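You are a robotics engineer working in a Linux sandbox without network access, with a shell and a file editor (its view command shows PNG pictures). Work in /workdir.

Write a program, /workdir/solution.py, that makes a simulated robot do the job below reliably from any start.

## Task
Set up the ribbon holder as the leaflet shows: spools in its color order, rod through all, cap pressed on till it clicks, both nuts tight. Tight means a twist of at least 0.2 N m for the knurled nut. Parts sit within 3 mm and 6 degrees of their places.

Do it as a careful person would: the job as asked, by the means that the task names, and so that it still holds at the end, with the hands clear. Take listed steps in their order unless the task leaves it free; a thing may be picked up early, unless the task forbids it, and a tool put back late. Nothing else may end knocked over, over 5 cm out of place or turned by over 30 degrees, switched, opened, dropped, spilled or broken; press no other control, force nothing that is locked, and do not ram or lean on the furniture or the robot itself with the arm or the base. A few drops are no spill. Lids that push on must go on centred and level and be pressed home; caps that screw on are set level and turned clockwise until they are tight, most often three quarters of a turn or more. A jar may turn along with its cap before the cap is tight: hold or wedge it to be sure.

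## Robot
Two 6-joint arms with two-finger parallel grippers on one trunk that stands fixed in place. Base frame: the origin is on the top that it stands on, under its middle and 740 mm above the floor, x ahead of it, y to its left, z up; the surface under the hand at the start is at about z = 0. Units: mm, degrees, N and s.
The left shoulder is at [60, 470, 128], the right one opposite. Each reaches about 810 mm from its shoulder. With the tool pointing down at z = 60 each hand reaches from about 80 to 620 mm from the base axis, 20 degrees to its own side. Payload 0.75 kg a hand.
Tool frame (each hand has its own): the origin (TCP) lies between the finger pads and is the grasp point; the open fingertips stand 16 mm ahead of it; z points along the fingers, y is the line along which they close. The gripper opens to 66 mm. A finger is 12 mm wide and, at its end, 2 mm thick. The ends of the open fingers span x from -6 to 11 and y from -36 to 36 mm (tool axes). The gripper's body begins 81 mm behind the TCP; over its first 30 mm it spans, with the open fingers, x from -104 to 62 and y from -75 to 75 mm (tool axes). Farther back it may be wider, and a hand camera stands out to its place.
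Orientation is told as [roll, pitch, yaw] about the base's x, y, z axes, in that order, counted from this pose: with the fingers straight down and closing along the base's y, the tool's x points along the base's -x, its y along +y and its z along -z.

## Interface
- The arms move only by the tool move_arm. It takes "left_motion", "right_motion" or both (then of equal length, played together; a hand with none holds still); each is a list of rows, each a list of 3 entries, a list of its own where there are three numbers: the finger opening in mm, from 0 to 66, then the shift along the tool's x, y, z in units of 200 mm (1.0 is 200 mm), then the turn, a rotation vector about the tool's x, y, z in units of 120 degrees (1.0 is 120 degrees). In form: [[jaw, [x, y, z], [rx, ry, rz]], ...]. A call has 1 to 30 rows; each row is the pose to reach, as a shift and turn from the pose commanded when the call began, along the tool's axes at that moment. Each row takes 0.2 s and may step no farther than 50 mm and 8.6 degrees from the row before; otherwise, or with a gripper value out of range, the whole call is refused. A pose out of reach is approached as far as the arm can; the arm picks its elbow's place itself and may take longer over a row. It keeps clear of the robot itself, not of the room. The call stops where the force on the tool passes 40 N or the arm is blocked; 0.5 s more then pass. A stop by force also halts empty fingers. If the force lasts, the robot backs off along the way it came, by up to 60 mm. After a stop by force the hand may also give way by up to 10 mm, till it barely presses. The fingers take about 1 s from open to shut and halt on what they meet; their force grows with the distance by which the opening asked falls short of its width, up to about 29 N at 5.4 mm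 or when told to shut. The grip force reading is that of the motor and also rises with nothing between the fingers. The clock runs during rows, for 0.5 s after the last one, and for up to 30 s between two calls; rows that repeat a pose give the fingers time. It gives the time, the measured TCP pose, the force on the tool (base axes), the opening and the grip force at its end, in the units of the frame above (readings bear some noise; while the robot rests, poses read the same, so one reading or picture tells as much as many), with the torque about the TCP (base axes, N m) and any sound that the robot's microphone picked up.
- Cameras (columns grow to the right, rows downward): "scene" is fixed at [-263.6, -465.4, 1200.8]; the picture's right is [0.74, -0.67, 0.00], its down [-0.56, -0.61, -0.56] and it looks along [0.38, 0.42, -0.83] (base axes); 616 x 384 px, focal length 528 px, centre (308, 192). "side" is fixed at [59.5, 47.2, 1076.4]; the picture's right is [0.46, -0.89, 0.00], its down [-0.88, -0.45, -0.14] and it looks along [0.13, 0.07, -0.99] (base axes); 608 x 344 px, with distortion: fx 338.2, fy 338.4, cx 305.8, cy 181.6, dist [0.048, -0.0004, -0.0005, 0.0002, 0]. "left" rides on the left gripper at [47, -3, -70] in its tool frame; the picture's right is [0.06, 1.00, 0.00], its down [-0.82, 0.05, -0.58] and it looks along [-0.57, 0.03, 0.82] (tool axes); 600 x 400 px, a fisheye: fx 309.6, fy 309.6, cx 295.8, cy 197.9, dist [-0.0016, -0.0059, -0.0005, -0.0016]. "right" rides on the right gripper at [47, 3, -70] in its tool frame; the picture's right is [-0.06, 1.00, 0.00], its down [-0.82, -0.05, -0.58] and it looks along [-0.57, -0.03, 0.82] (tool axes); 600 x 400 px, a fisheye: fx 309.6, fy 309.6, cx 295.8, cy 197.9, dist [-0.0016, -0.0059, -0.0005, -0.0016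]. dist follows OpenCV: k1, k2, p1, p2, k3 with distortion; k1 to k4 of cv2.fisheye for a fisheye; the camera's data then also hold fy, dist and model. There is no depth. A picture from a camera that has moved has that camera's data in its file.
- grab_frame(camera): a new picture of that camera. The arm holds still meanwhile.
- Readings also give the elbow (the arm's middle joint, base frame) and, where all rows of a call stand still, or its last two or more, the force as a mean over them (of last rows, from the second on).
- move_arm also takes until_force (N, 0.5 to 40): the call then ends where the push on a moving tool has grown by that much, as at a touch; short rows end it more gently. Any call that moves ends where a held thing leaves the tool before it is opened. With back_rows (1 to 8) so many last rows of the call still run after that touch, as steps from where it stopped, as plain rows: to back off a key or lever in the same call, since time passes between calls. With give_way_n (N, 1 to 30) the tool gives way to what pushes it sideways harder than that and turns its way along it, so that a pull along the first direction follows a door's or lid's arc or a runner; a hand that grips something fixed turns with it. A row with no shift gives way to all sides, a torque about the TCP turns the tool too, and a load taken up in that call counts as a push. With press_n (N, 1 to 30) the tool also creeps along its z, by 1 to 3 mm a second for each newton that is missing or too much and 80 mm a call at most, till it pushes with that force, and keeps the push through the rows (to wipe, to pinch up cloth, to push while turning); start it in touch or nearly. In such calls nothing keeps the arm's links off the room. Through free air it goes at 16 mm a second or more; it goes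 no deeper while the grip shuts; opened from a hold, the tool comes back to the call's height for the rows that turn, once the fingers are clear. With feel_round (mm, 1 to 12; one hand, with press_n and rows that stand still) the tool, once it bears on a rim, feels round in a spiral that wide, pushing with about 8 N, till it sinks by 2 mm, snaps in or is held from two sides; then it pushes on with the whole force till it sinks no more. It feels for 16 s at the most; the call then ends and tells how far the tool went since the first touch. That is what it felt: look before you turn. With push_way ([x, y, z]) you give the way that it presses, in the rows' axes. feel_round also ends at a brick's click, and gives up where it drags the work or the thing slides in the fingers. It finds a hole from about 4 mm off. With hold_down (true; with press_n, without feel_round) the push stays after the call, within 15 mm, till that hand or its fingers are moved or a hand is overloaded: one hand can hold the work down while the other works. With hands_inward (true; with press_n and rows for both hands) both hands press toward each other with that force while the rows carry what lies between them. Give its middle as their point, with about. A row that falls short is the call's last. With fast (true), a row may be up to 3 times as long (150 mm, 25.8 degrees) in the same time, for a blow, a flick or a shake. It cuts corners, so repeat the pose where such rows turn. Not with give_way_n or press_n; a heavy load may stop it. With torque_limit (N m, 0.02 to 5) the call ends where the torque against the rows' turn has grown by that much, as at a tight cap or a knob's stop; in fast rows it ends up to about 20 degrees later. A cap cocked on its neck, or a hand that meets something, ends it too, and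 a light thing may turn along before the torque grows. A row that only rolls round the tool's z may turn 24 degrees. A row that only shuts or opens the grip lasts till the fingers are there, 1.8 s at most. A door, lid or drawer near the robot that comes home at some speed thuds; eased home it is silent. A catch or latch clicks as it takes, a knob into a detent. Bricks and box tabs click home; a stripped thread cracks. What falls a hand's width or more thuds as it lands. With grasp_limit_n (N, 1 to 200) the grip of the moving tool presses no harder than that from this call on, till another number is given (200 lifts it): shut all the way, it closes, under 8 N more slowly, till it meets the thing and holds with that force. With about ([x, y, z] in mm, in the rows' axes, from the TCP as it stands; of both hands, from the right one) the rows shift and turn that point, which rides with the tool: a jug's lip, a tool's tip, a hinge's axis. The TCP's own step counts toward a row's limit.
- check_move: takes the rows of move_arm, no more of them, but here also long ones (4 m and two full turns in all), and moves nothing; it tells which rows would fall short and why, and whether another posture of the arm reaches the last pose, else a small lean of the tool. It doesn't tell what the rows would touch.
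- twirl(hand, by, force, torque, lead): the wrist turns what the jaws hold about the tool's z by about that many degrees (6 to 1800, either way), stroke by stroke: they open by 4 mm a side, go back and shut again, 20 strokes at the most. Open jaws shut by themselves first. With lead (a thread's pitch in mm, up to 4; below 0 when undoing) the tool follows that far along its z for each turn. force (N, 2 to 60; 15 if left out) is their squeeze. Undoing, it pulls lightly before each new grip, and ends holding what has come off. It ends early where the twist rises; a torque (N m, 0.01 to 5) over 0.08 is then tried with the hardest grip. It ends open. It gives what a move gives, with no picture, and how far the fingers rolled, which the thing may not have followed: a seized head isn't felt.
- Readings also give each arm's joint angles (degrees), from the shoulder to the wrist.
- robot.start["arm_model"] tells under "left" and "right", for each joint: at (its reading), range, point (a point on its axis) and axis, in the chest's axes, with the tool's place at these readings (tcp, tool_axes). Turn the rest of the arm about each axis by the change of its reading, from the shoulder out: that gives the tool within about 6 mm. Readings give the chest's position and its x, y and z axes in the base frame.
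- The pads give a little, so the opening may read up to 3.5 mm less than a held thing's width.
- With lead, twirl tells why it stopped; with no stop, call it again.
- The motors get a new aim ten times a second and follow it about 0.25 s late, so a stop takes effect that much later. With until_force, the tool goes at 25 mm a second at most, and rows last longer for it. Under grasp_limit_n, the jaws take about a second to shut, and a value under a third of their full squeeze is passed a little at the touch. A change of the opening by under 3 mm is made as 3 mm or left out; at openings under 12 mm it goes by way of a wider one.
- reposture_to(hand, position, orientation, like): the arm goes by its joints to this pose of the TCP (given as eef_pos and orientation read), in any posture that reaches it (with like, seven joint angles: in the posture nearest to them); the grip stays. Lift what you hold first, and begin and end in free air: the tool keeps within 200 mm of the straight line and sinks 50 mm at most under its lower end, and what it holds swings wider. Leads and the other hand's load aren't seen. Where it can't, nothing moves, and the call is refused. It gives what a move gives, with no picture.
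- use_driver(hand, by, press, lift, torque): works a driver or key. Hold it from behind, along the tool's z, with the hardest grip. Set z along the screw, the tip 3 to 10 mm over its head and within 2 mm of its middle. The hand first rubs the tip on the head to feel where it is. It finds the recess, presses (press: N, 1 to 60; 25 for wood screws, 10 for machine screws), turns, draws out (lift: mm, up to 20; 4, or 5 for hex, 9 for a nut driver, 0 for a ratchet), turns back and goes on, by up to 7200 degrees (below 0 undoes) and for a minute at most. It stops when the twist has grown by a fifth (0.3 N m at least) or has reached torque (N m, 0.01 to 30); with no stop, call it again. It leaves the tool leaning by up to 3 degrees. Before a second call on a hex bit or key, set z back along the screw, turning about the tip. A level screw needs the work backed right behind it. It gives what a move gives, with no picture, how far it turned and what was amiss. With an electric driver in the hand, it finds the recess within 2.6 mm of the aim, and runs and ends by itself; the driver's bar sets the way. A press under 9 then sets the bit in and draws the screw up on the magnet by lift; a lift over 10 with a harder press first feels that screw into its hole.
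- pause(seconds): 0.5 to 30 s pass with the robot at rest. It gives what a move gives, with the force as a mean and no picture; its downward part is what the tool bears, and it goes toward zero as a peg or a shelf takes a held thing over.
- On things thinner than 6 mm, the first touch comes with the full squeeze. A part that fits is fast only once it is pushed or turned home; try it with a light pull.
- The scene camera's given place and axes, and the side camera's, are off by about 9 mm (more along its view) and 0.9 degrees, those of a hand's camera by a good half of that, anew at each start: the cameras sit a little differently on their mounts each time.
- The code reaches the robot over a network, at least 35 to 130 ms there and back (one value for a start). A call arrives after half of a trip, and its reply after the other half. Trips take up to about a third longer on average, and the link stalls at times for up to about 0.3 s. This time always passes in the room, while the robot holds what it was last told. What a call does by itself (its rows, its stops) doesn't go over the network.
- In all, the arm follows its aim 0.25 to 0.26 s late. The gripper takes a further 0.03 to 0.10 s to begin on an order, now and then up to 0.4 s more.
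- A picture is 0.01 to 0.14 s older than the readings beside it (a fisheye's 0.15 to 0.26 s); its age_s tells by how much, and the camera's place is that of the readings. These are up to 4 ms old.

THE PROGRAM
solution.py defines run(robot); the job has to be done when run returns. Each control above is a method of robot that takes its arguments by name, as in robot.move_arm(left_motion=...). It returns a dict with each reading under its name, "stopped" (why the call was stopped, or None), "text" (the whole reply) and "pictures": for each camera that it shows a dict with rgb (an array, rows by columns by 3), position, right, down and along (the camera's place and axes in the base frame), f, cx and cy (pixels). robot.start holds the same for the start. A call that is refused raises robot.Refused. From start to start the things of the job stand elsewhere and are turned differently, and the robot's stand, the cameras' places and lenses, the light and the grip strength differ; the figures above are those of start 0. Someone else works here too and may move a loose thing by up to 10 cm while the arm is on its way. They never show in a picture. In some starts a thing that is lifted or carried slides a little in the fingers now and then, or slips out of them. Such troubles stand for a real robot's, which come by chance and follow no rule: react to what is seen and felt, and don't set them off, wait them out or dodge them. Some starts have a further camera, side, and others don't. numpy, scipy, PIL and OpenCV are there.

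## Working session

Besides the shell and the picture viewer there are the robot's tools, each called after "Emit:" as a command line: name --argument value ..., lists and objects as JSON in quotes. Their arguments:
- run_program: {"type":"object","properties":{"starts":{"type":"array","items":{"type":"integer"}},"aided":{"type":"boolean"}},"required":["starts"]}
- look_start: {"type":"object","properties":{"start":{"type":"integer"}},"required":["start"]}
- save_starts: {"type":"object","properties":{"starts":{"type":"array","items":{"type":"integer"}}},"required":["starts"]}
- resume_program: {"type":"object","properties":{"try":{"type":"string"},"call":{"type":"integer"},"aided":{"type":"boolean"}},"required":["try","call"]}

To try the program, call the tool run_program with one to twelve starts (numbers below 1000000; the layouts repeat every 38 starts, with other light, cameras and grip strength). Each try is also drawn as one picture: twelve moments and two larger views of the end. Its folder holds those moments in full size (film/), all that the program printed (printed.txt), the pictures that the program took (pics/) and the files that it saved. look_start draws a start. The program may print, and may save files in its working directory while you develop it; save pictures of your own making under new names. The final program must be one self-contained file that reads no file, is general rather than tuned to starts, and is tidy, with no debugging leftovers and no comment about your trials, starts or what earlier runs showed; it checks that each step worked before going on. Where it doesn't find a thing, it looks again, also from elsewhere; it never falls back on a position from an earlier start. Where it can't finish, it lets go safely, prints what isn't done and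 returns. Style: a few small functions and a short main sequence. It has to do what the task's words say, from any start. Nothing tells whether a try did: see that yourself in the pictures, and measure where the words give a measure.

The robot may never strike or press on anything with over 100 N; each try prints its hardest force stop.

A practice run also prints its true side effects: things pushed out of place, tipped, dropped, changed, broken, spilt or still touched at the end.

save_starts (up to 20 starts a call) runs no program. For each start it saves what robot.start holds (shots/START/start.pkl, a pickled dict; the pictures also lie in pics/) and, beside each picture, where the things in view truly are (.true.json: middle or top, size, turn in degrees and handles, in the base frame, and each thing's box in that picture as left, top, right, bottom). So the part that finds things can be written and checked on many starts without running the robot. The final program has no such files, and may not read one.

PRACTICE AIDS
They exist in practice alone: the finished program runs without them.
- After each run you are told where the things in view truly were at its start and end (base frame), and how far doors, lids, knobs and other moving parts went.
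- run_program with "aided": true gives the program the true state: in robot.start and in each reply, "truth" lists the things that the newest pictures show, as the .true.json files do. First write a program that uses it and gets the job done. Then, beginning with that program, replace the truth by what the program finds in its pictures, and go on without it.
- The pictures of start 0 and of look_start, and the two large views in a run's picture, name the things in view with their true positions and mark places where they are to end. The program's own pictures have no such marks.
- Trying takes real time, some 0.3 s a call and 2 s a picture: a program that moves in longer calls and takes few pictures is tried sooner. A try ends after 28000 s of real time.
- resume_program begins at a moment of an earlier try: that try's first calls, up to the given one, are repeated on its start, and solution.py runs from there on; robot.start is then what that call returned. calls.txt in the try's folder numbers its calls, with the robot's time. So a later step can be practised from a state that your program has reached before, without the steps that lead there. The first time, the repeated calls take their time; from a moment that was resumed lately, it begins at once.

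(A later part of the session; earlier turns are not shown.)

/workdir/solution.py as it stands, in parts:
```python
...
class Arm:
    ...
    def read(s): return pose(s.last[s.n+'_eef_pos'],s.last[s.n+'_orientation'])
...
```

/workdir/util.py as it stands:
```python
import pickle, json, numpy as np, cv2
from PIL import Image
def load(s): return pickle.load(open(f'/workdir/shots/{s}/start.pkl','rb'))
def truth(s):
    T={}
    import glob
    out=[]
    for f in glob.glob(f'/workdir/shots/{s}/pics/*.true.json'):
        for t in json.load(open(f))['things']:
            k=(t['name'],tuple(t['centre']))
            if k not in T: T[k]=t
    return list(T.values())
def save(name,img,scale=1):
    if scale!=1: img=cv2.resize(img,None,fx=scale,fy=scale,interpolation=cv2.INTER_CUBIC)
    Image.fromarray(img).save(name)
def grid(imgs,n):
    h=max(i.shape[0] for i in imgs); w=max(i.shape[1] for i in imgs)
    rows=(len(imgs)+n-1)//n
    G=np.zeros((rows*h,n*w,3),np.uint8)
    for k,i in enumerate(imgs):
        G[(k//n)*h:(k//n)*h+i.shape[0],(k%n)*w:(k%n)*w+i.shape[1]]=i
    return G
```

View /workdir/v/a.png

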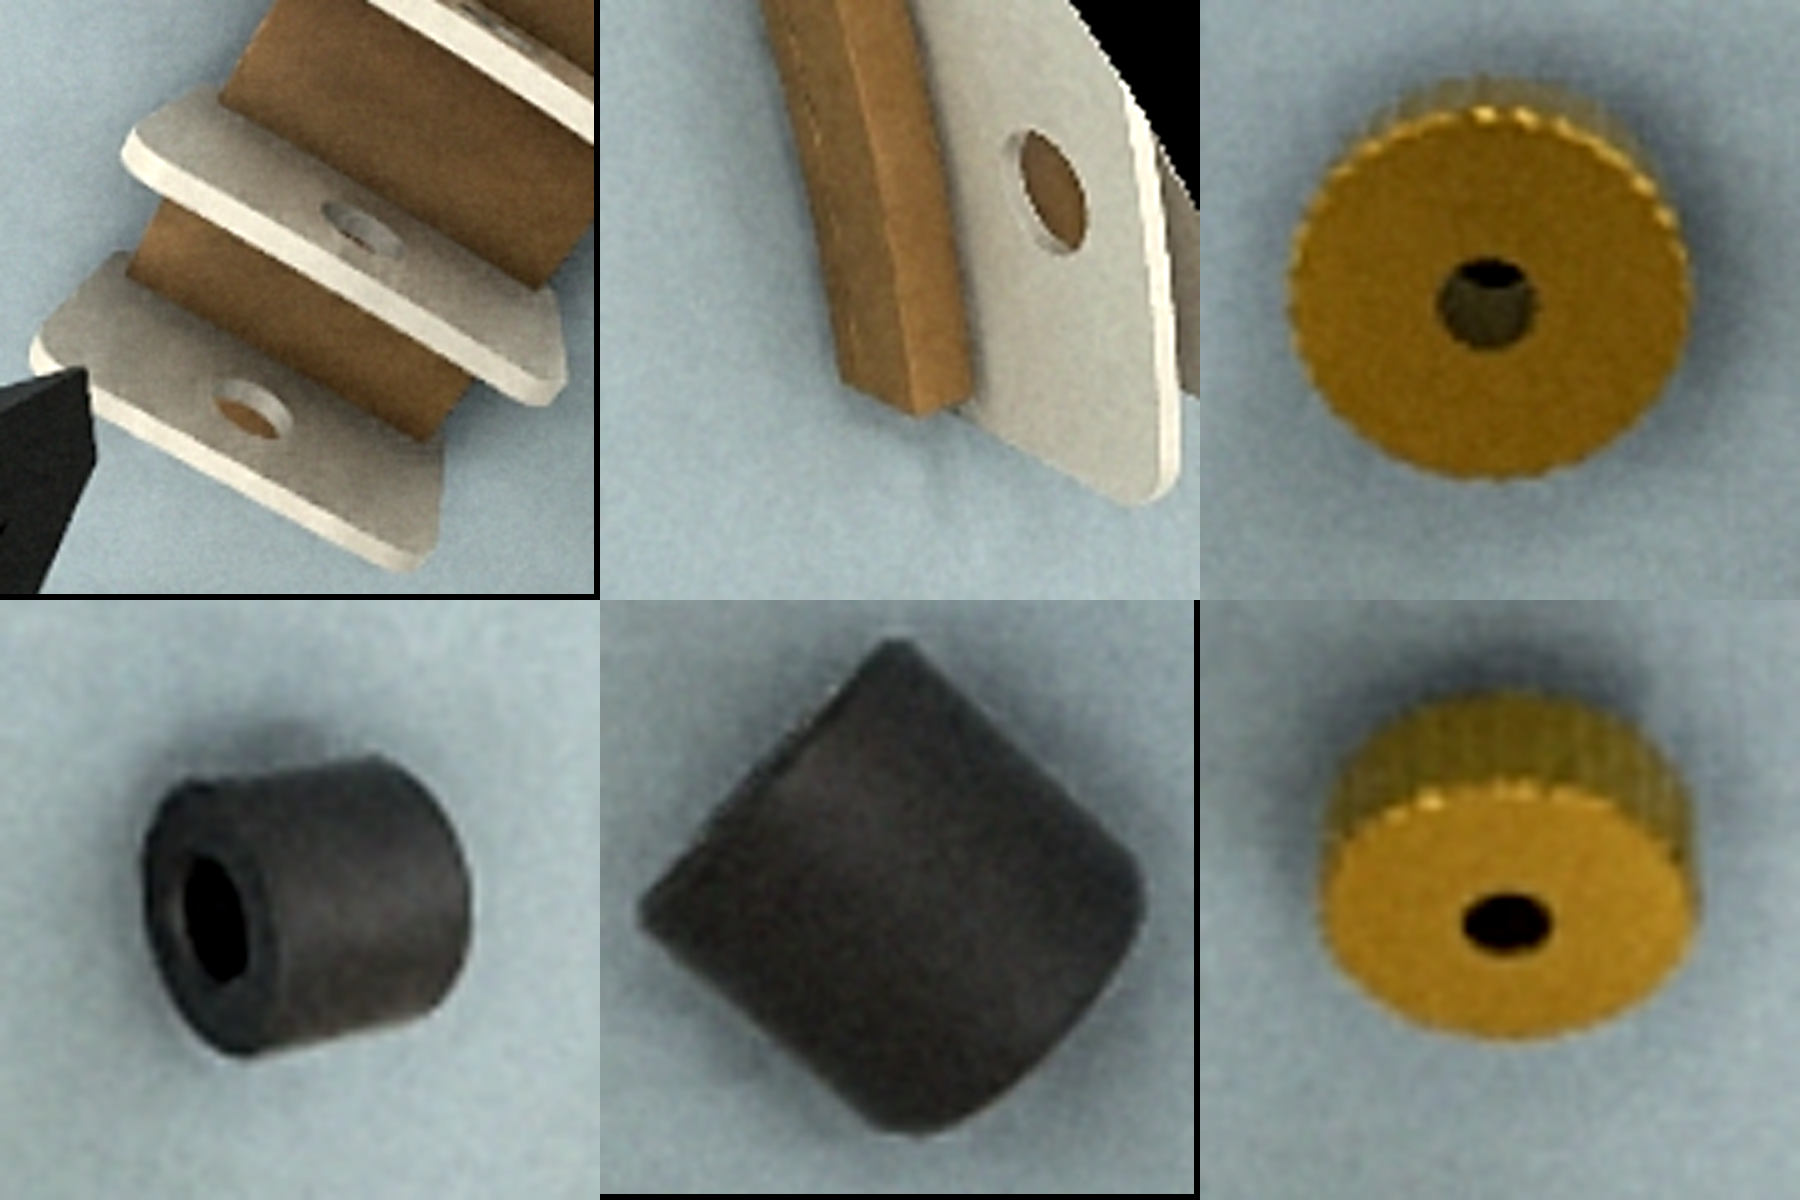

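```bash
cd /workdir; python3 -c "
from util import *
ims=[]
for i in range(1,21):
    s=load(i)
    for c in ('left','right'): ims.append(cv2.resize(s['pictures'][c]['rgb'],None,fx=.5,fy=.5,interpolation=cv2.INTER_AREA))
save('v/a.png',grid(ims,6))
for i in range(0,6):
    s=load(i)
    for c in ('left','right'):
        p=s['pictures'][c]; print(p['cx'],p['cy'],p['fy'],p['dist'],p['age_s'])
"
```

```text
295.8 197.9 309.6 [-0.0016 -0.0059 -0.0005 -0.0016] 0.224
295.8 197.9 309.6 [-0.0016 -0.0059 -0.0005 -0.0016] 0.216
295.8 197.9 309.6 [-0.0016 -0.0059 -0.0005 -0.0016] 0.214
295.8 197.9 309.6 [-0.0016 -0.0059 -0.0005 -0.0016] 0.23
295.8 197.9 309.6 [-0.0016 -0.0059 -0.0005 -0.0016] 0.225
295.8 197.9 309.6 [-0.0016 -0.0059 -0.0005 -0.0016] 0.175
295.8 197.9 309.6 [-0.0016 -0.0059 -0.0005 -0.0016] 0.206
295.8 197.9 309.6 [-0.0016 -0.0059 -0.0005 -0.0016] 0.214
295.8 197.9 309.6 [-0.0016 -0.0059 -0.0005 -0.0016] 0.216
295.8 197.9 309.6 [-0.0016 -0.0059 -0.0005 -0.0016] 0.199
295.8 197.9 309.6 [-0.0016 -0.0059 -0.0005 -0.0016] 0.226
295.8 197.9 309.6 [-0.0016 -0.0059 -0.0005 -0.0016] 0.223
```

View /workdir/v/a.png

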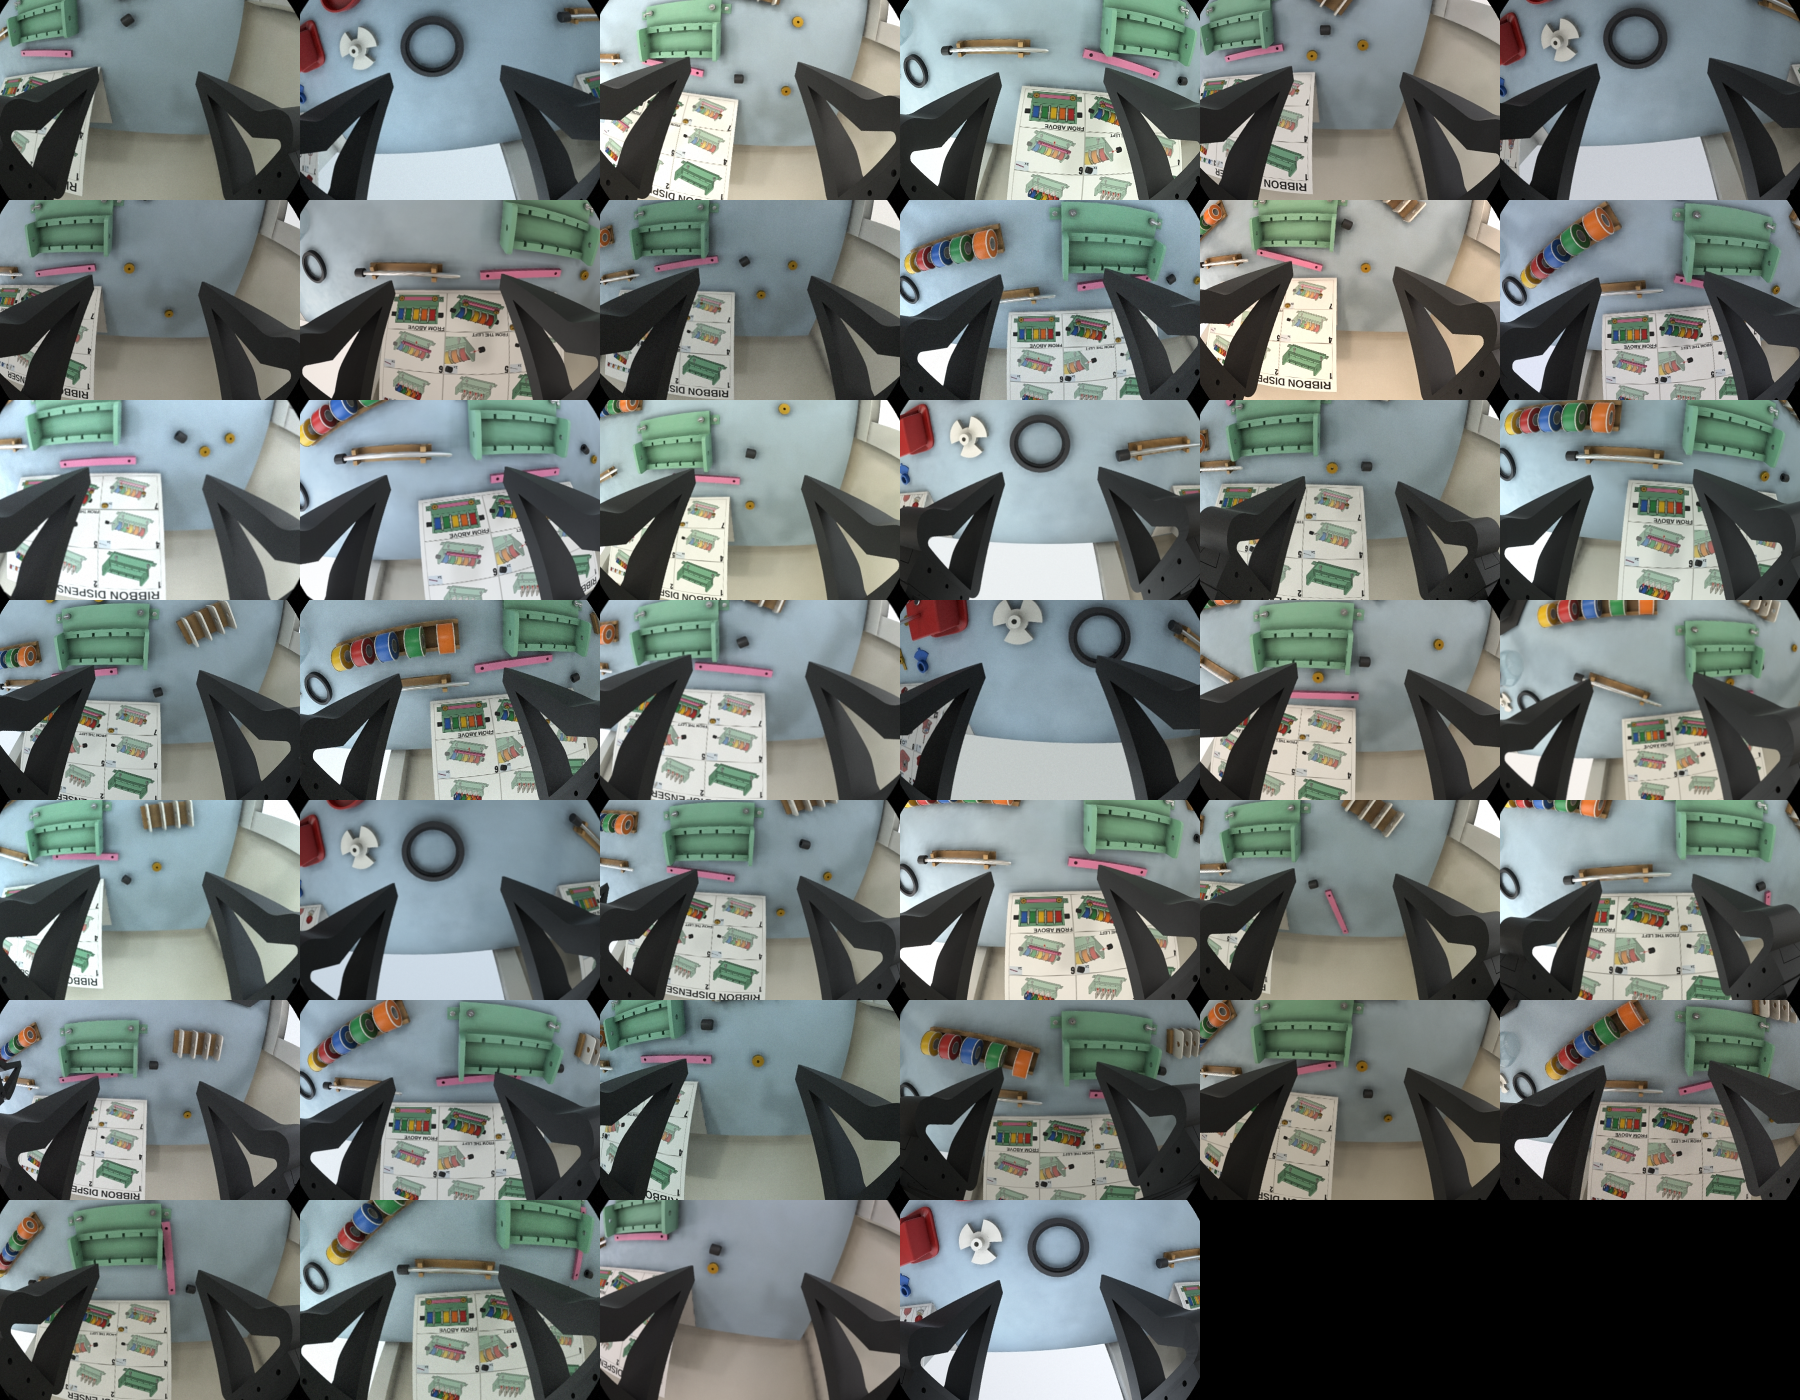

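```bash
mkdir -p /workdir/src; cd /workdir; cat > src/a_geometry.py <<'E'
import cv2
import numpy as np
from scipy.ndimage import gaussian_filter1d
from scipy.optimize import least_squares
from scipy.spatial import ConvexHull
from scipy.spatial.transform import Rotation

# ---------------------------------------------------------------- poses (4 x 4; mm and degrees)

X, Y, Z = np.eye(3)
DOWN = np.diag([-1.0, 1.0, -1.0, 1.0])


def pose(shift=(0, 0, 0), turn=(0, 0, 0)):
    """The pose with this position and rotation vector."""
    result = np.eye(4)
    result[:3, :3] = Rotation.from_rotvec(np.asarray(turn, float), degrees=True).as_matrix()
    result[:3, 3] = shift
    return result


def twist(frame):
    """Position and rotation vector of a pose, as six numbers."""
    return np.r_[frame[:3, 3], Rotation.from_matrix(frame[:3, :3]).as_rotvec(degrees=True)]


def inv(frame):
    return np.linalg.inv(frame)


def apply(frame, points):
    return np.asarray(points, float) @ frame[:3, :3].T + frame[:3, 3]


def unit(vector):
    return vector / (np.linalg.norm(vector, axis=-1, keepdims=True) + 1e-12)


def norm(vector):
    return float(np.linalg.norm(vector))


def shifted(frame, shift):
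    return pose(shift) @ frame


def heading(vector):
    return float(np.degrees(np.arctan2(vector[1], vector[0])))


def wrap(angle, period=360):
    return (angle + period / 2) % period - period / 2


def angle_between(a, b):
    return float(np.degrees(np.arccos(np.clip(unit(a) @ unit(b), -1, 1))))

E
cat > src/b_shapes.py <<'E'

# ---------------------------------------------------------------- shapes


def box(xs, ys, zs):
    return np.array([[x, y, z] for x in xs for y in ys for z in zs], float)


def circle(radius, sides=32):
    angles = np.arange(sides) * 2 * np.pi / sides
    return radius * np.c_[np.cos(angles), np.sin(angles)]


def lathe(axis, profile, at=(0, 0, 0), sides=32):
    """Corners of a convex body of revolution; profile lists (place along the axis, radius)."""
    return np.vstack([np.insert(circle(radius, sides), axis, place, axis=1) for place, radius in profile]) + at


def plate(half_width, ys, bottom, top, top_radius, bottom_radius=0.0):
    """Corners of an upright plate across y, with rounded corners."""
    arc = circle(1.0, 16)[:5]
    outline = np.vstack([[half_width - top_radius, top - top_radius] + arc * top_radius,
                         [half_width - bottom_radius, bottom + bottom_radius] + arc * [1, -1] * bottom_radius])
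    return np.array([[side * x, y, z] for x, z in outline for side in (-1, 1) for y in ys])


def hull_edges(corners):
    """Face planes of a convex body, and its edges as (start, end, one face's normal, the other's)."""
    hull = ConvexHull(corners)
    edges = []
    for face, (triangle, others) in enumerate(zip(hull.simplices, hull.neighbors)):
        for k, other in enumerate(others):
            first, second = hull.equations[[face, other], :3]
            if other > face and first @ second < 0.9999:
                edges.append([*corners[np.delete(triangle, k)], first, second])
    return np.unique(hull.equations.round(6), axis=0), np.array(edges)


def rim_edges(axis, side, centre, radius):
    """The edges round the mouth of a hole in a face that looks along side * axis."""
    ring = lathe(axis, [(0, radius)], sides=16)
    after = np.roll(ring, -1, axis=0)
    normal = np.tile(np.eye(3)[axis] * side, (len(ring), 1))
    return np.stack([ring * 1.013 + centre, after * 1.013 + centre, normal, -unit(ring + after)], axis=1)


class Shape:
    """A rigid thing made of convex bodies, with points sampled along its edges."""

    def __init__(self, colour, bodies, holes=(), blank=(), step=2.0):
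        self.colour = colour
        self.corners = np.vstack([*bodies, *blank])
        hulls = [hull_edges(body) for body in bodies]
        self.solids = [planes for planes, _ in hulls] + [hull_edges(body)[0] for body in blank]
        edges = np.vstack([edges for _, edges in hulls] + [rim_edges(*hole) for hole in holes])
        of_hole = np.arange(len(edges)) >= len(edges) - 16 * len(holes)
        counts = np.maximum(1, np.linalg.norm(edges[:, 1] - edges[:, 0], axis=1) / step).astype(int)
        part = np.concatenate([(np.arange(n) + 0.5) / n for n in counts])[:, None]
        start, end, first, second = np.repeat(edges, counts, axis=0).transpose(1, 0, 2)
        of_hole = np.repeat(of_hole, counts)
        points = start + part * (end - start)
        aside = 0.3 * unit(first - second)
        keep = of_hole | ~(self.holds(points + aside) | self.holds(points - aside))
        self.points, self.tangents = points[keep], unit(end - start)[keep]
        self.faces, self.of_hole = np.stack([first, second], axis=1)[keep], of_hole[keep]
        self.sharp = (self.faces[:, 0] * self.faces[:, 1]).sum(1) < 0.8

    def holds(self, points, margin=-0.01):
        inside = np.zeros(len(points), bool)
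        for planes in self.solids:
            inside |= (points @ planes[:, :3].T + planes[:, 3]).max(1) < margin
        return inside

    def depth(self, eye, rays):
        """How far each ray goes from the eye, in its own lengths, until it meets the shape."""
        nearest = np.full(len(rays), np.inf)
        for planes in self.solids:
            slope = rays @ planes[:, :3].T
            reach = -(planes[:, :3] @ eye + planes[:, 3]) / np.where(np.abs(slope) < 1e-9, 1e-9, slope)
            enter = np.where(slope < -1e-9, reach, 0).max(1)
            leave = np.where(slope < -1e-9, np.inf, reach).min(1)
            nearest = np.minimum(nearest, np.where(enter < leave, enter, np.inf))
        return nearest

E
cat > src/d_vision.py <<'E'

# ---------------------------------------------------------------- pictures

# hue from, hue to, least and most saturation, least and most brightness (the table's is 1)
COLOURS = {
    'holder': (105, 165, 0.17, 0.7, 0.12, 9),
    'pink': (315, 352, 0.22, 0.8, 0.2, 9),
    'brass': (30, 62, 0.5, 2, 0.15, 9),
    'white': (10, 70, 0.0, 0.33, 0.45, 9),
    'dark': (0, 360, -1, 2, -1, 0.5),
    'red': (345, 372, 0.5, 2, 0.2, 9),
    'orange': (14, 33, 0.6, 2, 0.4, 9),
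    'yellow': (38, 62, 0.6, 2, 0.4, 9),
    'green': (115, 165, 0.55, 2, 0.15, 9),
    'blue': (205, 235, 0.45, 2, 0.2, 9),
}
TABLE_RGB = np.array([0.86, 0.97, 1.0])


def ramp(value, edge, width):
    return np.clip((value - edge) / width + 0.5, 0, 1)


class Picture:
    """A hand camera's picture, white-balanced, with the camera's pose and what hides parts of it."""

    def __init__(self, data, frame, gains):
        self.data, self.frame, self.hiding = data, frame, []
        self.rgb = data['rgb'].astype(np.float32) * np.float32(gains)
        self.hsv = cv2.cvtColor(cv2.GaussianBlur(self.rgb, (0, 0), 0.8), cv2.COLOR_RGB2HSV)
        self.focal = np.array([data['f'], data['fy']])
        self.centre = np.array([data['cx'], data['cy']])
        self.masks = {}

    def bend(self, angle):
        return angle * (1 + sum(k * angle ** (2 * n + 2) for n, k in enumerate(self.data['dist'])))

    def project(self, points):
        local = apply(inv(self.frame), points)
        radius = np.hypot(local[..., 0], local[..., 1]) + 1e-9
        angle = np.minimum(np.arctan2(radius, local[..., 2]), 1.4)
        return local[..., :2] * (self.bend(angle) / radius)[..., None] * self.focal + self.centre

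    def rays(self, pixels):
        offset = (np.asarray(pixels, float) - self.centre) / self.focal
        angle = bent = np.linalg.norm(offset, axis=-1, keepdims=True)
        for _ in range(4):
            angle = angle + bent - self.bend(angle)
        return np.concatenate([unit(offset) * np.sin(angle), np.cos(angle)], axis=-1) @ self.frame[:3, :3].T

    def at_height(self, pixels, height):
        rays = self.rays(pixels)
        return self.frame[:3, 3] + rays * (height - self.frame[2, 3]) / np.minimum(rays[..., 2:], -1e-3)

    def shows(self, pixels, border=4):
        size = np.array(self.rgb.shape[1::-1])
        inside = ((pixels > border) & (pixels < size - 1 - border)).all(-1)
        return inside & (np.linalg.norm(pixels - self.centre, axis=-1) < 1.0 * self.focal[0] - border)

    def sees(self, points, others=()):
        """Which points lie in the picture and behind none of the hiding things."""
        seen = self.shows(self.project(points))
        for shape, frame in [*self.hiding, *others]:
            eye = apply(inv(frame), self.frame[:3, 3])
            seen[seen] = shape.depth(eye, apply(inv(frame), points[seen]) - eye) > 0.995
        return seen

    def mask(self, colour):
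        """How well each pixel matches a colour, from 0 to 1."""
        if colour not in self.masks:
            hue, saturation, value = cv2.split(self.hsv)
            low, high, pale, deep, dim, bright = COLOURS[colour]
            fits = ramp(saturation, pale, 0.08) * ramp(-saturation, -deep, 0.08)
            fits *= ramp(value, dim, 0.1) * ramp(-value, -bright, 0.15)
            if high - low < 360:
                fits *= ramp(-np.abs(wrap(hue - (low + high) / 2)), (low - high) / 2, 8)
            self.masks[colour] = fits.astype(np.float32)
        return self.masks[colour]


def sample(image, pixels):
    grid = np.float32(pixels).reshape(-1, pixels.shape[-2], 2)
    values = cv2.remap(image, grid, None, cv2.INTER_LINEAR, borderMode=cv2.BORDER_REPLICATE)
    return values.reshape(pixels.shape[:-1] + image.shape[2:])


# ---------------------------------------------------------------- fitting shapes to edges


def visible_edges(picture, shape, frame, outline_only):
    """Edge points that should show: their indices, pixels, outward normals and which lie on the outline."""
    eye = apply(inv(frame), picture.frame[:3, 3])
    facing = (shape.faces * unit(eye - shape.points)[:, None]).sum(2)
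    contour = (facing.prod(1) < 0) & (facing.max(1) > 0.12 * shape.sharp) & ~shape.of_hole
    crease = shape.sharp & (facing.min(1) > 0.2) | shape.of_hole & (facing[:, 0] > 0.2)
    index = np.flatnonzero(contour if outline_only else contour | crease)
    index = index[picture.sees(apply(frame, shape.points[index]), [(shape, frame)])]
    points = apply(frame, shape.points[index])
    pixels = picture.project(points)
    along = unit(picture.project(points + 0.1 * shape.tangents[index] @ frame[:3, :3].T) - pixels)
    normals = along[:, ::-1] * [1, -1]
    outward = picture.project(points + 0.1 * shape.faces[index].sum(1) @ frame[:3, :3].T) - pixels
    normals *= np.sign((normals * outward).sum(1))[:, None]
    beyond = picture.rays(pixels + 3 * normals) @ frame[:3, :3]
    outline = contour[index] & np.isinf(shape.depth(eye, beyond))
    keep = outline if outline_only else np.ones(len(index), bool)
    return index[keep], pixels[keep], normals[keep], outline[keep]


def match_edges(picture, shape, frame, reach):
    """Looks up to reach pixels across each edge; returns points, pixels found, normals and weights."""
    coarse = reach > 5
    index, pixels, normals, outline = visible_edges(picture, shape, frame, coarse)
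    if len(index) == 0:
        return np.zeros((0, 3)), pixels, normals, np.zeros(0)
    stride = 1.0 if coarse else 0.5
    steps = np.arange(-reach - 3, reach + 3.1, stride)
    lines = pixels[:, None] + steps[:, None] * normals[:, None]
    fits = sample(picture.mask(shape.colour), lines)
    before, after = np.roll(fits, int(2.5 / stride), 1), np.roll(fits, -int(2.5 / stride), 1)
    if coarse:
        strength = -gaussian_filter1d(fits, 1.5, axis=1, order=1) * 0.5
    else:
        along = normals[:, None, ::-1] * [1, -1]
        colours = sum(sample(picture.rgb, lines + k * along) for k in (-1.2, 0, 1.2)) / 3
        slope = gaussian_filter1d(colours, 1.4, axis=1, order=1) / stride
        grey = slope.mean(2)
        strength = np.sqrt(grey ** 2 + 3 * ((slope - grey[..., None]) ** 2).sum(2))
    peak = (strength >= np.roll(strength, 1, 1)) & (strength > np.roll(strength, -1, 1)) & (np.abs(steps) <= reach)
    gate = np.where(outline[:, None], np.clip(1.5 * (before - after), 0, 1), np.maximum(before, after))
    score = np.minimum(strength, 0.12) * gate * peak * picture.shows(lines)
    rows, best = np.arange(len(index)), np.clip((score * np.exp(-(steps / reach) ** 2)).argmax(1), 1, len(steps) - 2)
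    low, top, high = (strength[rows, best + k] for k in (-1, 0, 1))
    offset = steps[best] + stride * np.clip(0.5 * (high - low) / (2 * top - low - high + 1e-9), -1, 1)
    return shape.points[index], pixels + offset[:, None] * normals, normals, ramp(score[rows, best], 0.035, 0.05)


def edge_system(picture, matches, frame, pivot):
    """Edge misses in pixels, and how they change as the thing moves about the pivot."""
    local, found, normals, _ = matches
    points = apply(frame, local)
    pixels = picture.project(points)
    pull = np.stack([((picture.project(points + 0.01 * axis) - pixels) * normals).sum(1) * 100
                     for axis in pivot[:3, :3].T], axis=1)
    turn = np.cross(apply(inv(pivot), points), pull) * np.pi / 180
    return ((found - pixels) * normals).sum(1), np.c_[pull, turn]


class Fit:
    """A fitted pose, the share of edges that agree with it, their number and what they tell about it."""

    def __init__(self, frame, share, count, information):
        self.frame, self.share, self.count, self.information = frame, share, count, information


def fit(shape, pictures, guess, sigma, reaches=(12, 8, 4, 3, 2), pivot=None):
    """Moves a shape from a guess onto its edges; sigma is the guess's doubt along and about the pivot's axes."""
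    pivot = guess if pivot is None else pivot
    offset, prior, change = inv(pivot) @ guess, np.diag(1.0 / np.square(sigma)), np.zeros(6)
    for reach in reaches:
        matches = [match_edges(picture, shape, pivot @ offset, reach) for picture in pictures]
        trust = np.concatenate([match[3] for match in matches])
        for scale in (0.6, 0.35, 0.25):
            systems = [edge_system(p, m, pivot @ offset, pivot) for p, m in zip(pictures, matches)]
            miss, slope = (np.concatenate(part) for part in zip(*systems))
            weight = trust / (1 + (miss / (scale * reach)) ** 2) ** 2 / max(1.0, reach / 3) ** 2
            information = slope.T @ (slope * weight[:, None])
            step = np.linalg.solve(information + prior, slope.T @ (weight * miss) - prior @ change)
            change += step
            pivot = pivot @ pose(step[:3], step[3:])
    agree = int(((np.abs(miss) < 1.0) & (trust > 0.3)).sum())
    return Fit(pivot @ offset, agree / max(1, len(miss)), agree, information)

E
cat > dv.py <<'E'
import sys,glob
from util import *
def loadsrc(names):
    g=globals()
    for n in names: exec(compile(open(glob.glob(f'/workdir/src/{n}_*.py')[0]).read(),n,'exec'),g)
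loadsrc('abd')
def camT(p):
    T=np.eye(4); T[:3,:3]=Rotation.from_matrix(np.array([p['right'],p['down'],p['along']]).T).as_matrix(); T[:3,3]=p['position']; return T
def readT(r,h):
    T=np.eye(4); T[:3,:3]=Rotation.from_euler('xyz',r[h+'_orientation'],degrees=True).as_matrix(); T=T@DOWN; T[:3,3]=r[h+'_eef_pos']; return T
def draw(pic,items,s=2,reach=2,crop=None):
    im=cv2.resize(np.clip(pic.rgb*170,0,255).astype(np.uint8),None,fx=s,fy=s,interpolation=cv2.INTER_CUBIC)
    for sh,T in items:
        P,f,n,w=match_edges(pic,sh,T,reach)
        px=pic.project(apply(T,P)) if len(P) else []
        for a,b,ww in zip(px,f,w):
            ok=ww>.3 and np.linalg.norm(a-b)<1
            cv2.circle(im,tuple(np.round(((a+.5)*s-.5)*16).astype(int)),14,(255,0,255) if ok else (255,0,0) if ww>.3 else (0,0,255),-1,cv2.LINE_AA,4)
    if crop: im=im[int(crop[1]*s):int(crop[3]*s),int(crop[0]*s):int(crop[2]*s)]
    return im
E
cat > t1.py <<'E'
from dv import *
import time
L=pickle.load(open('runs/003_start0/log.pkl','rb'))
D=dict(Lh=100,Li=93,Wx=42,xs=35,xr=26,zp=10,zr=25.5,zh=40,xf=-97,p=38,sw=2.5,zw=68,rw=6,rh=5.5,tx0=-86,tx1=-64,ty=124,tz=3)
def holder(d,step=2.5):
    g=type('o',(),d)
    B=[box((g.xf,g.Wx),(-g.Lh,g.Lh),(0,g.zp))]
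    for s in (-1,1):
        B+=[plate(g.Wx,(s*g.Li,s*g.Lh),g.zp-1,g.zw,g.rw),box((g.tx0,g.tx1),(s*(g.Lh-1),s*g.ty),(0,g.tz)),box((s*g.xs,s*g.Wx),(-g.Li-1,g.Li+1),(g.zp-1,g.zr))]
        for k in range(-2,3):
            lo=(k-.5)*g.p+g.sw if k>-2 else -g.Li-1; hi=(k+.5)*g.p-g.sw if k<2 else g.Li+1
            B+=[box((s*g.xr,s*(g.xs+1)),(lo,hi),(g.zp-1,g.zr))]
    H=[(1,s*t,(0,s*y,g.zh),g.rh) for s in (-1,1) for t,y in ((1,g.Lh),(-1,g.Li))]
    blank=[lathe(2,[(g.zp,8),(20,8)],(-78,s*81,0),12) for s in (-1,1)]+[lathe(2,[(g.zp,4),(42,4)],(-78,s*81,0),8) for s in (-1,1)]
    return Shape('holder',B,H,blank,step)
def getpic(i):
    n,r=L[i]; p=r['pictures'][n]
    ref=L[20 if n=='left' else 26][1]['pictures'][n]['rgb'][20:120,200:330].reshape(-1,3)
    return Picture(p,camT(p),TABLE_RGB/np.median(ref,0))
if __name__=='__main__':
    t=time.time(); H=holder(D); print(len(H.points),time.time()-t)
    ims=[]
    for i in (2,4,8,9,26,28):
        pic=getpic(i); t=time.time()
        f=fit(H,[pic],pose((348,122,0),(0,0,2)),[8,8,8,3,3,3],(30,20,12,8,4,3,2),pivot=pose(pic.frame[:3,3]))
        print(i,twist(f.frame).round(1),f.share,f.count,time.time()-t)
        ims.append(draw(pic,[(H,f.frame)],1.5))
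    save('v/a.png',grid(ims,2))
E
python3 t1.py
```

```text
1352 0.016900062561035156
2 [347.1 108.3  -0.9   0.8   1.    1.2] 0.610236220472441 465 0.05288410186767578
4 [346.6 108.6  -0.5   0.9   0.6   1.1] 0.513126491646778 430 0.050589561462402344
8 [345.2 115.   -1.1   0.8   0.7   1. ] 0.7206982543640897 578 0.05129528045654297
9 [346.6 115.1  -1.3   0.7   0.6   1.1] 0.7254237288135593 428 0.04268527030944824
26 [363.1 107.6 -17.9  -3.4  -1.6  -1.5] 0.2222222222222222 168 0.04520583152770996
28 [354.6 109.3  -2.7  -3.7   0.8  -1.2] 0.3920863309352518 327 0.052330970764160156
```

View /workdir/v/a.png

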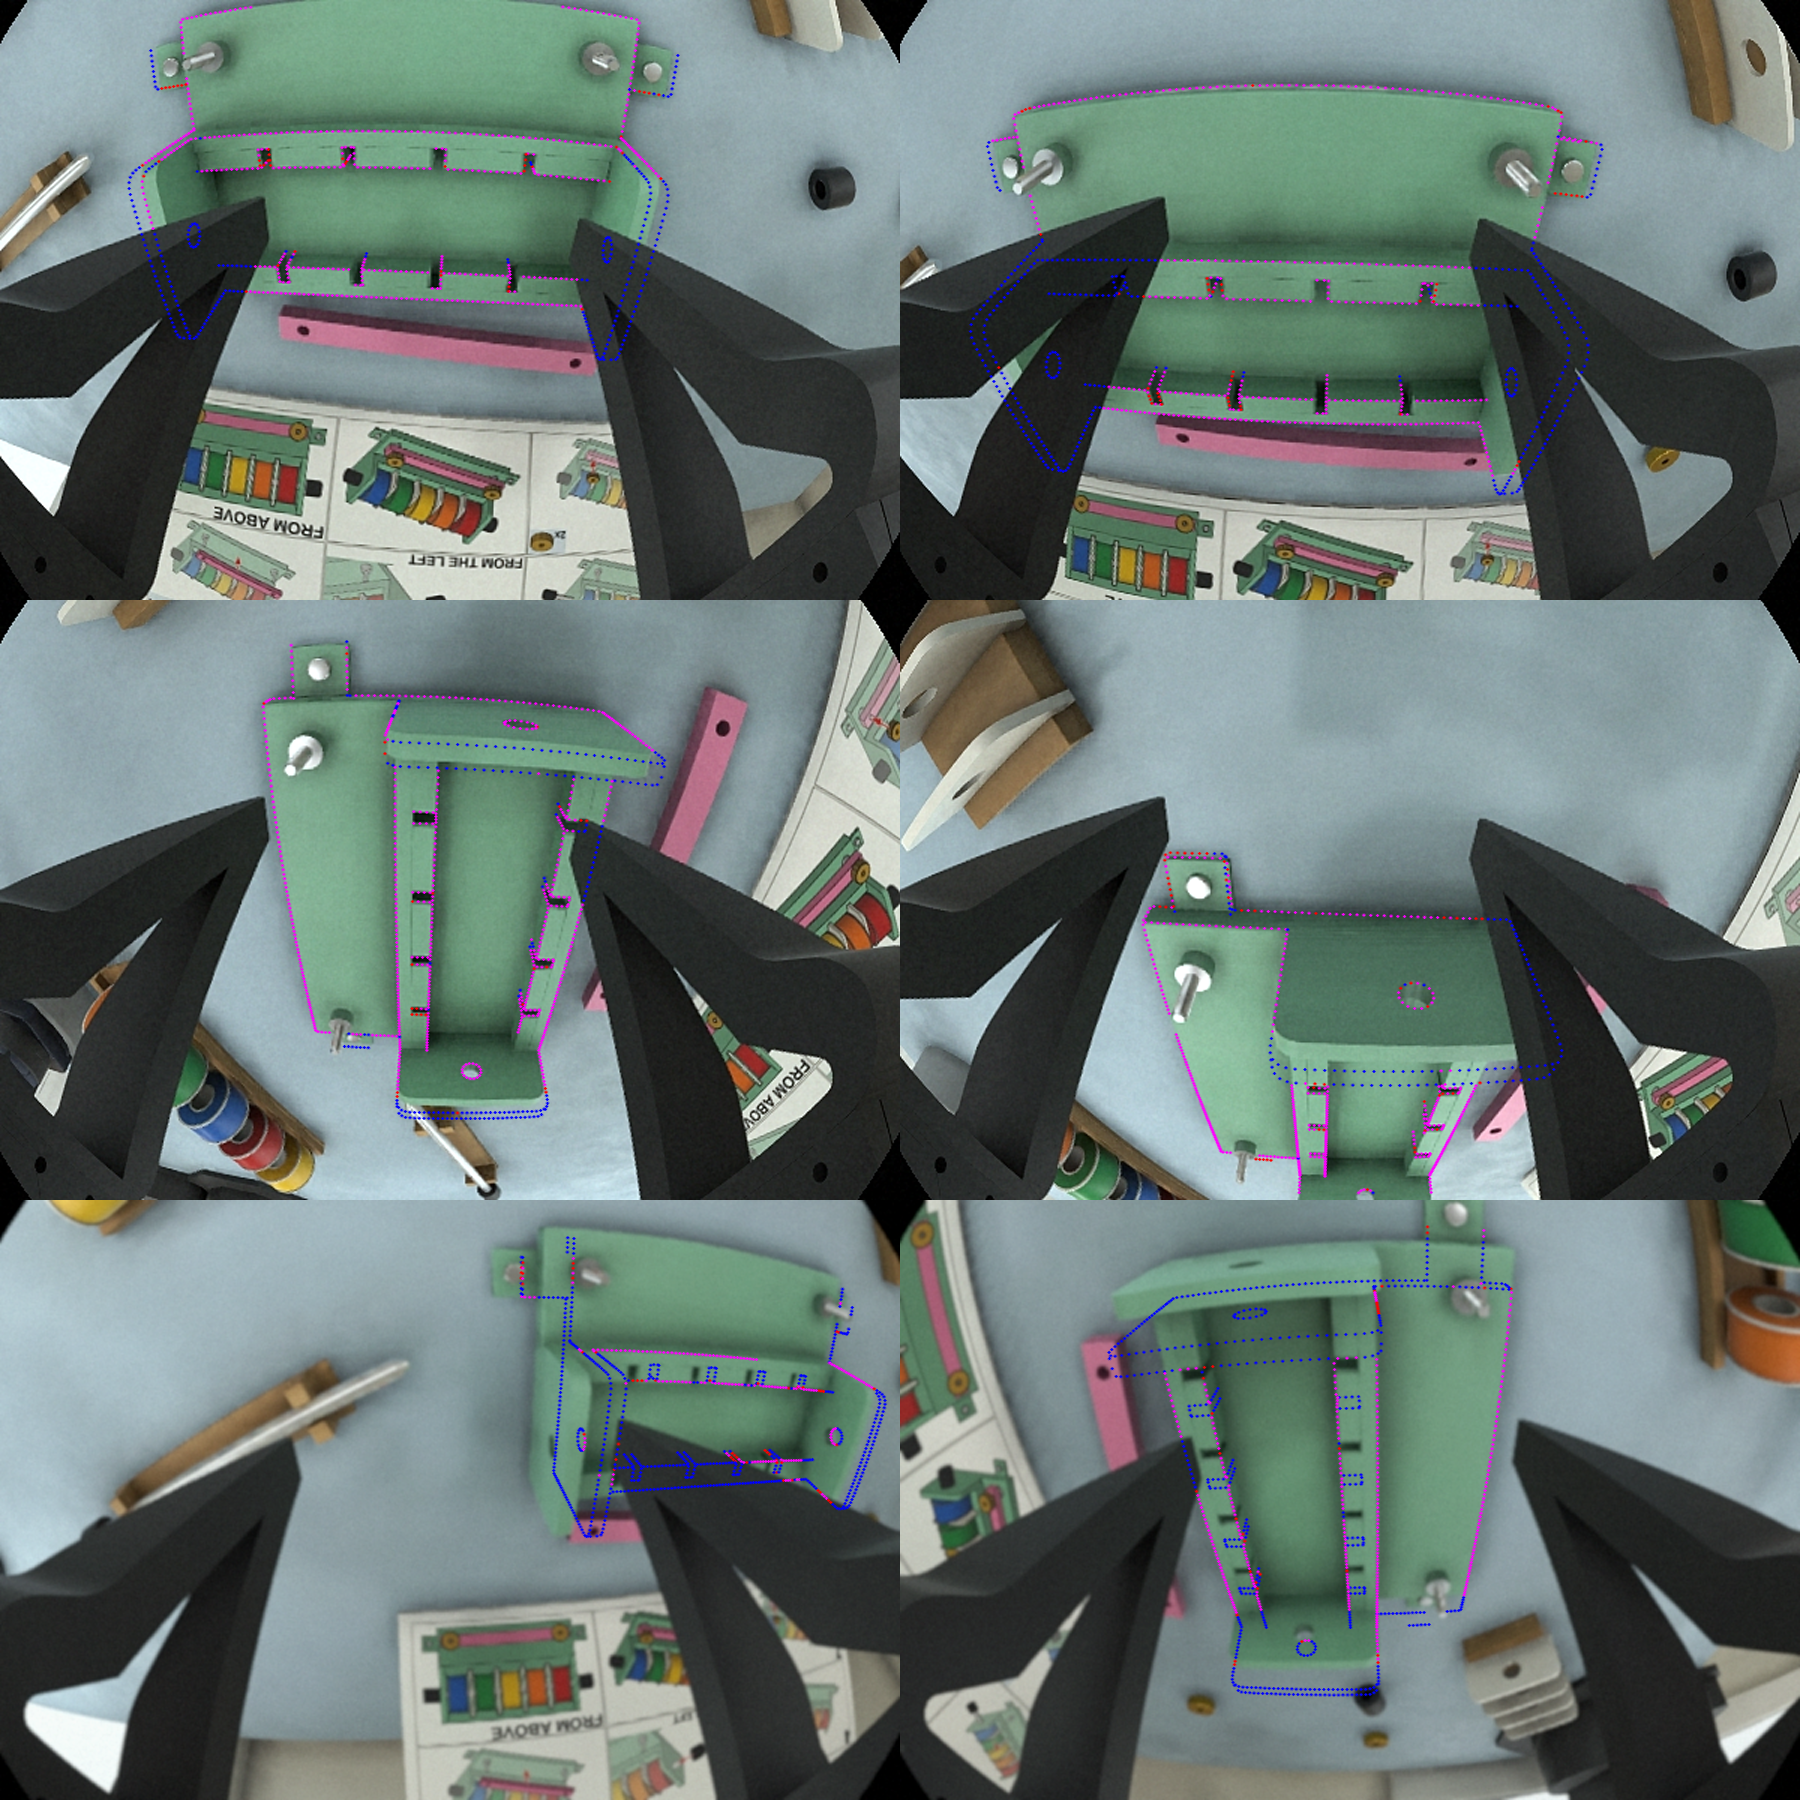

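```bash
cd /workdir; cat > rec.py <<'E'
import pickle, time
class Recorder:
    def __init__(s,robot): s._r=robot; s.start=robot.start; s.Refused=robot.Refused; s.log=[('start',{},robot.start)]; s.tag=''
    def __getattr__(s,name):
        f=getattr(s._r,name)
        def call(**kw):
            r=f(**kw); s.log.append((name,dict(kw,tag=s.tag),r)); return r
        return call
    def dump(s): pickle.dump(s.log,open('log.pkl','wb'))
E
cat > exp_head.py <<'E'
def rpy(p,o=(0,0,0)):
    T=np.eye(4); T[:3,:3]=Rotation.from_euler('xyz',o,degrees=True).as_matrix(); T=T@DOWN; T[:3,3]=p; return T
class Arm:
    def __init__(s,robot,name):
        s.r=robot; s.n=name; s.last=robot.start; s.cmd=s.read(); s.jaw=66
    def read(s): return rpy(s.last[s.n+'_eef_pos'],s.last[s.n+'_orientation'])
    def go(s,T,jaw=None,step=30,ang=7,hold=0,tag='',**kw):
        if jaw is not None: s.jaw=jaw
        d=twist(inv(s.cmd)@T)
        n=int(max(1,np.ceil(norm(d[:3])/step),np.ceil(norm(d[3:])/ang)))
        rows=[[s.jaw,list(d[:3]*k/n/200),list(d[3:]*k/n/120)] for k in list(range(1,n+1))+[n]*hold]
        s.r.tag=(tag,T)
        s.last=s.r.move_arm(**{s.n+'_motion':rows},**kw); s.cmd=T
        if s.last['stopped'] or 'short' in s.last['text']: print(T[:3,3],s.last['text'][:300])
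    def snap(s): return s.r.grab_frame(camera=s.n)
E
cat > exp1.py <<'E'
def run(robot):
    robot=Recorder(robot); L=Arm(robot,'left'); R=Arm(robot,'right'); rng=np.random.default_rng(1)
    R.go(rpy([280,-250,250]))
    L.go(rpy([300,200,220]))
    for k in range(24):
        yaw=rng.uniform(-100,100); c=np.array([320,130,0])+np.r_[rng.uniform(-40,40),rng.uniform(-60,60),rng.uniform(110,200)]
        c-=Rotation.from_euler('z',yaw,degrees=True).apply([20,0,0])
        L.go(rpy(c,(rng.uniform(-12,12),rng.uniform(-12,12),yaw)),hold=1,tag='cal'); L.snap()
    T=rpy([310,130,110]); L.go(T,hold=1,tag='step'); L.snap()
    for ax in (X,Y,Z):
        for s in [1.5]*6+[-1.5]*10:
            T=shifted(T,ax*s); L.go(T,tag='step'); L.snap()
    for k in range(4): L.go(T,hold=4,tag='wait'); L.snap()
    L.go(rpy([300,350,220]))
    for k in range(16):
        yaw=rng.uniform(-10,110); c=np.array([300,0,0])+np.r_[rng.uniform(-30,30),rng.uniform(-20,40),rng.uniform(110,200)]
        T=rpy(c,(0,0,yaw)); T[:3,:3]=pose(turn=(rng.uniform(12,35),rng.uniform(-15,0),0))[:3,:3]@T[:3,:3]
        R.go(T,hold=1,tag='cal'); R.snap()
    R.go(rpy([300,-80,200],(0,0,90)))
    R.go(rpy([300,-20,200],(0,-50,90)),hold=1)
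    L.go(rpy([300,200,200]))
    for yaw in (0,-45,-90):
        L.go(rpy([300,100,200],(0,0,yaw)),hold=1,tag='finger'); R.snap()
    robot.dump()
E
cat src/a_geometry.py rec.py exp_head.py exp1.py > solution.py
```

```text
(no output)
```

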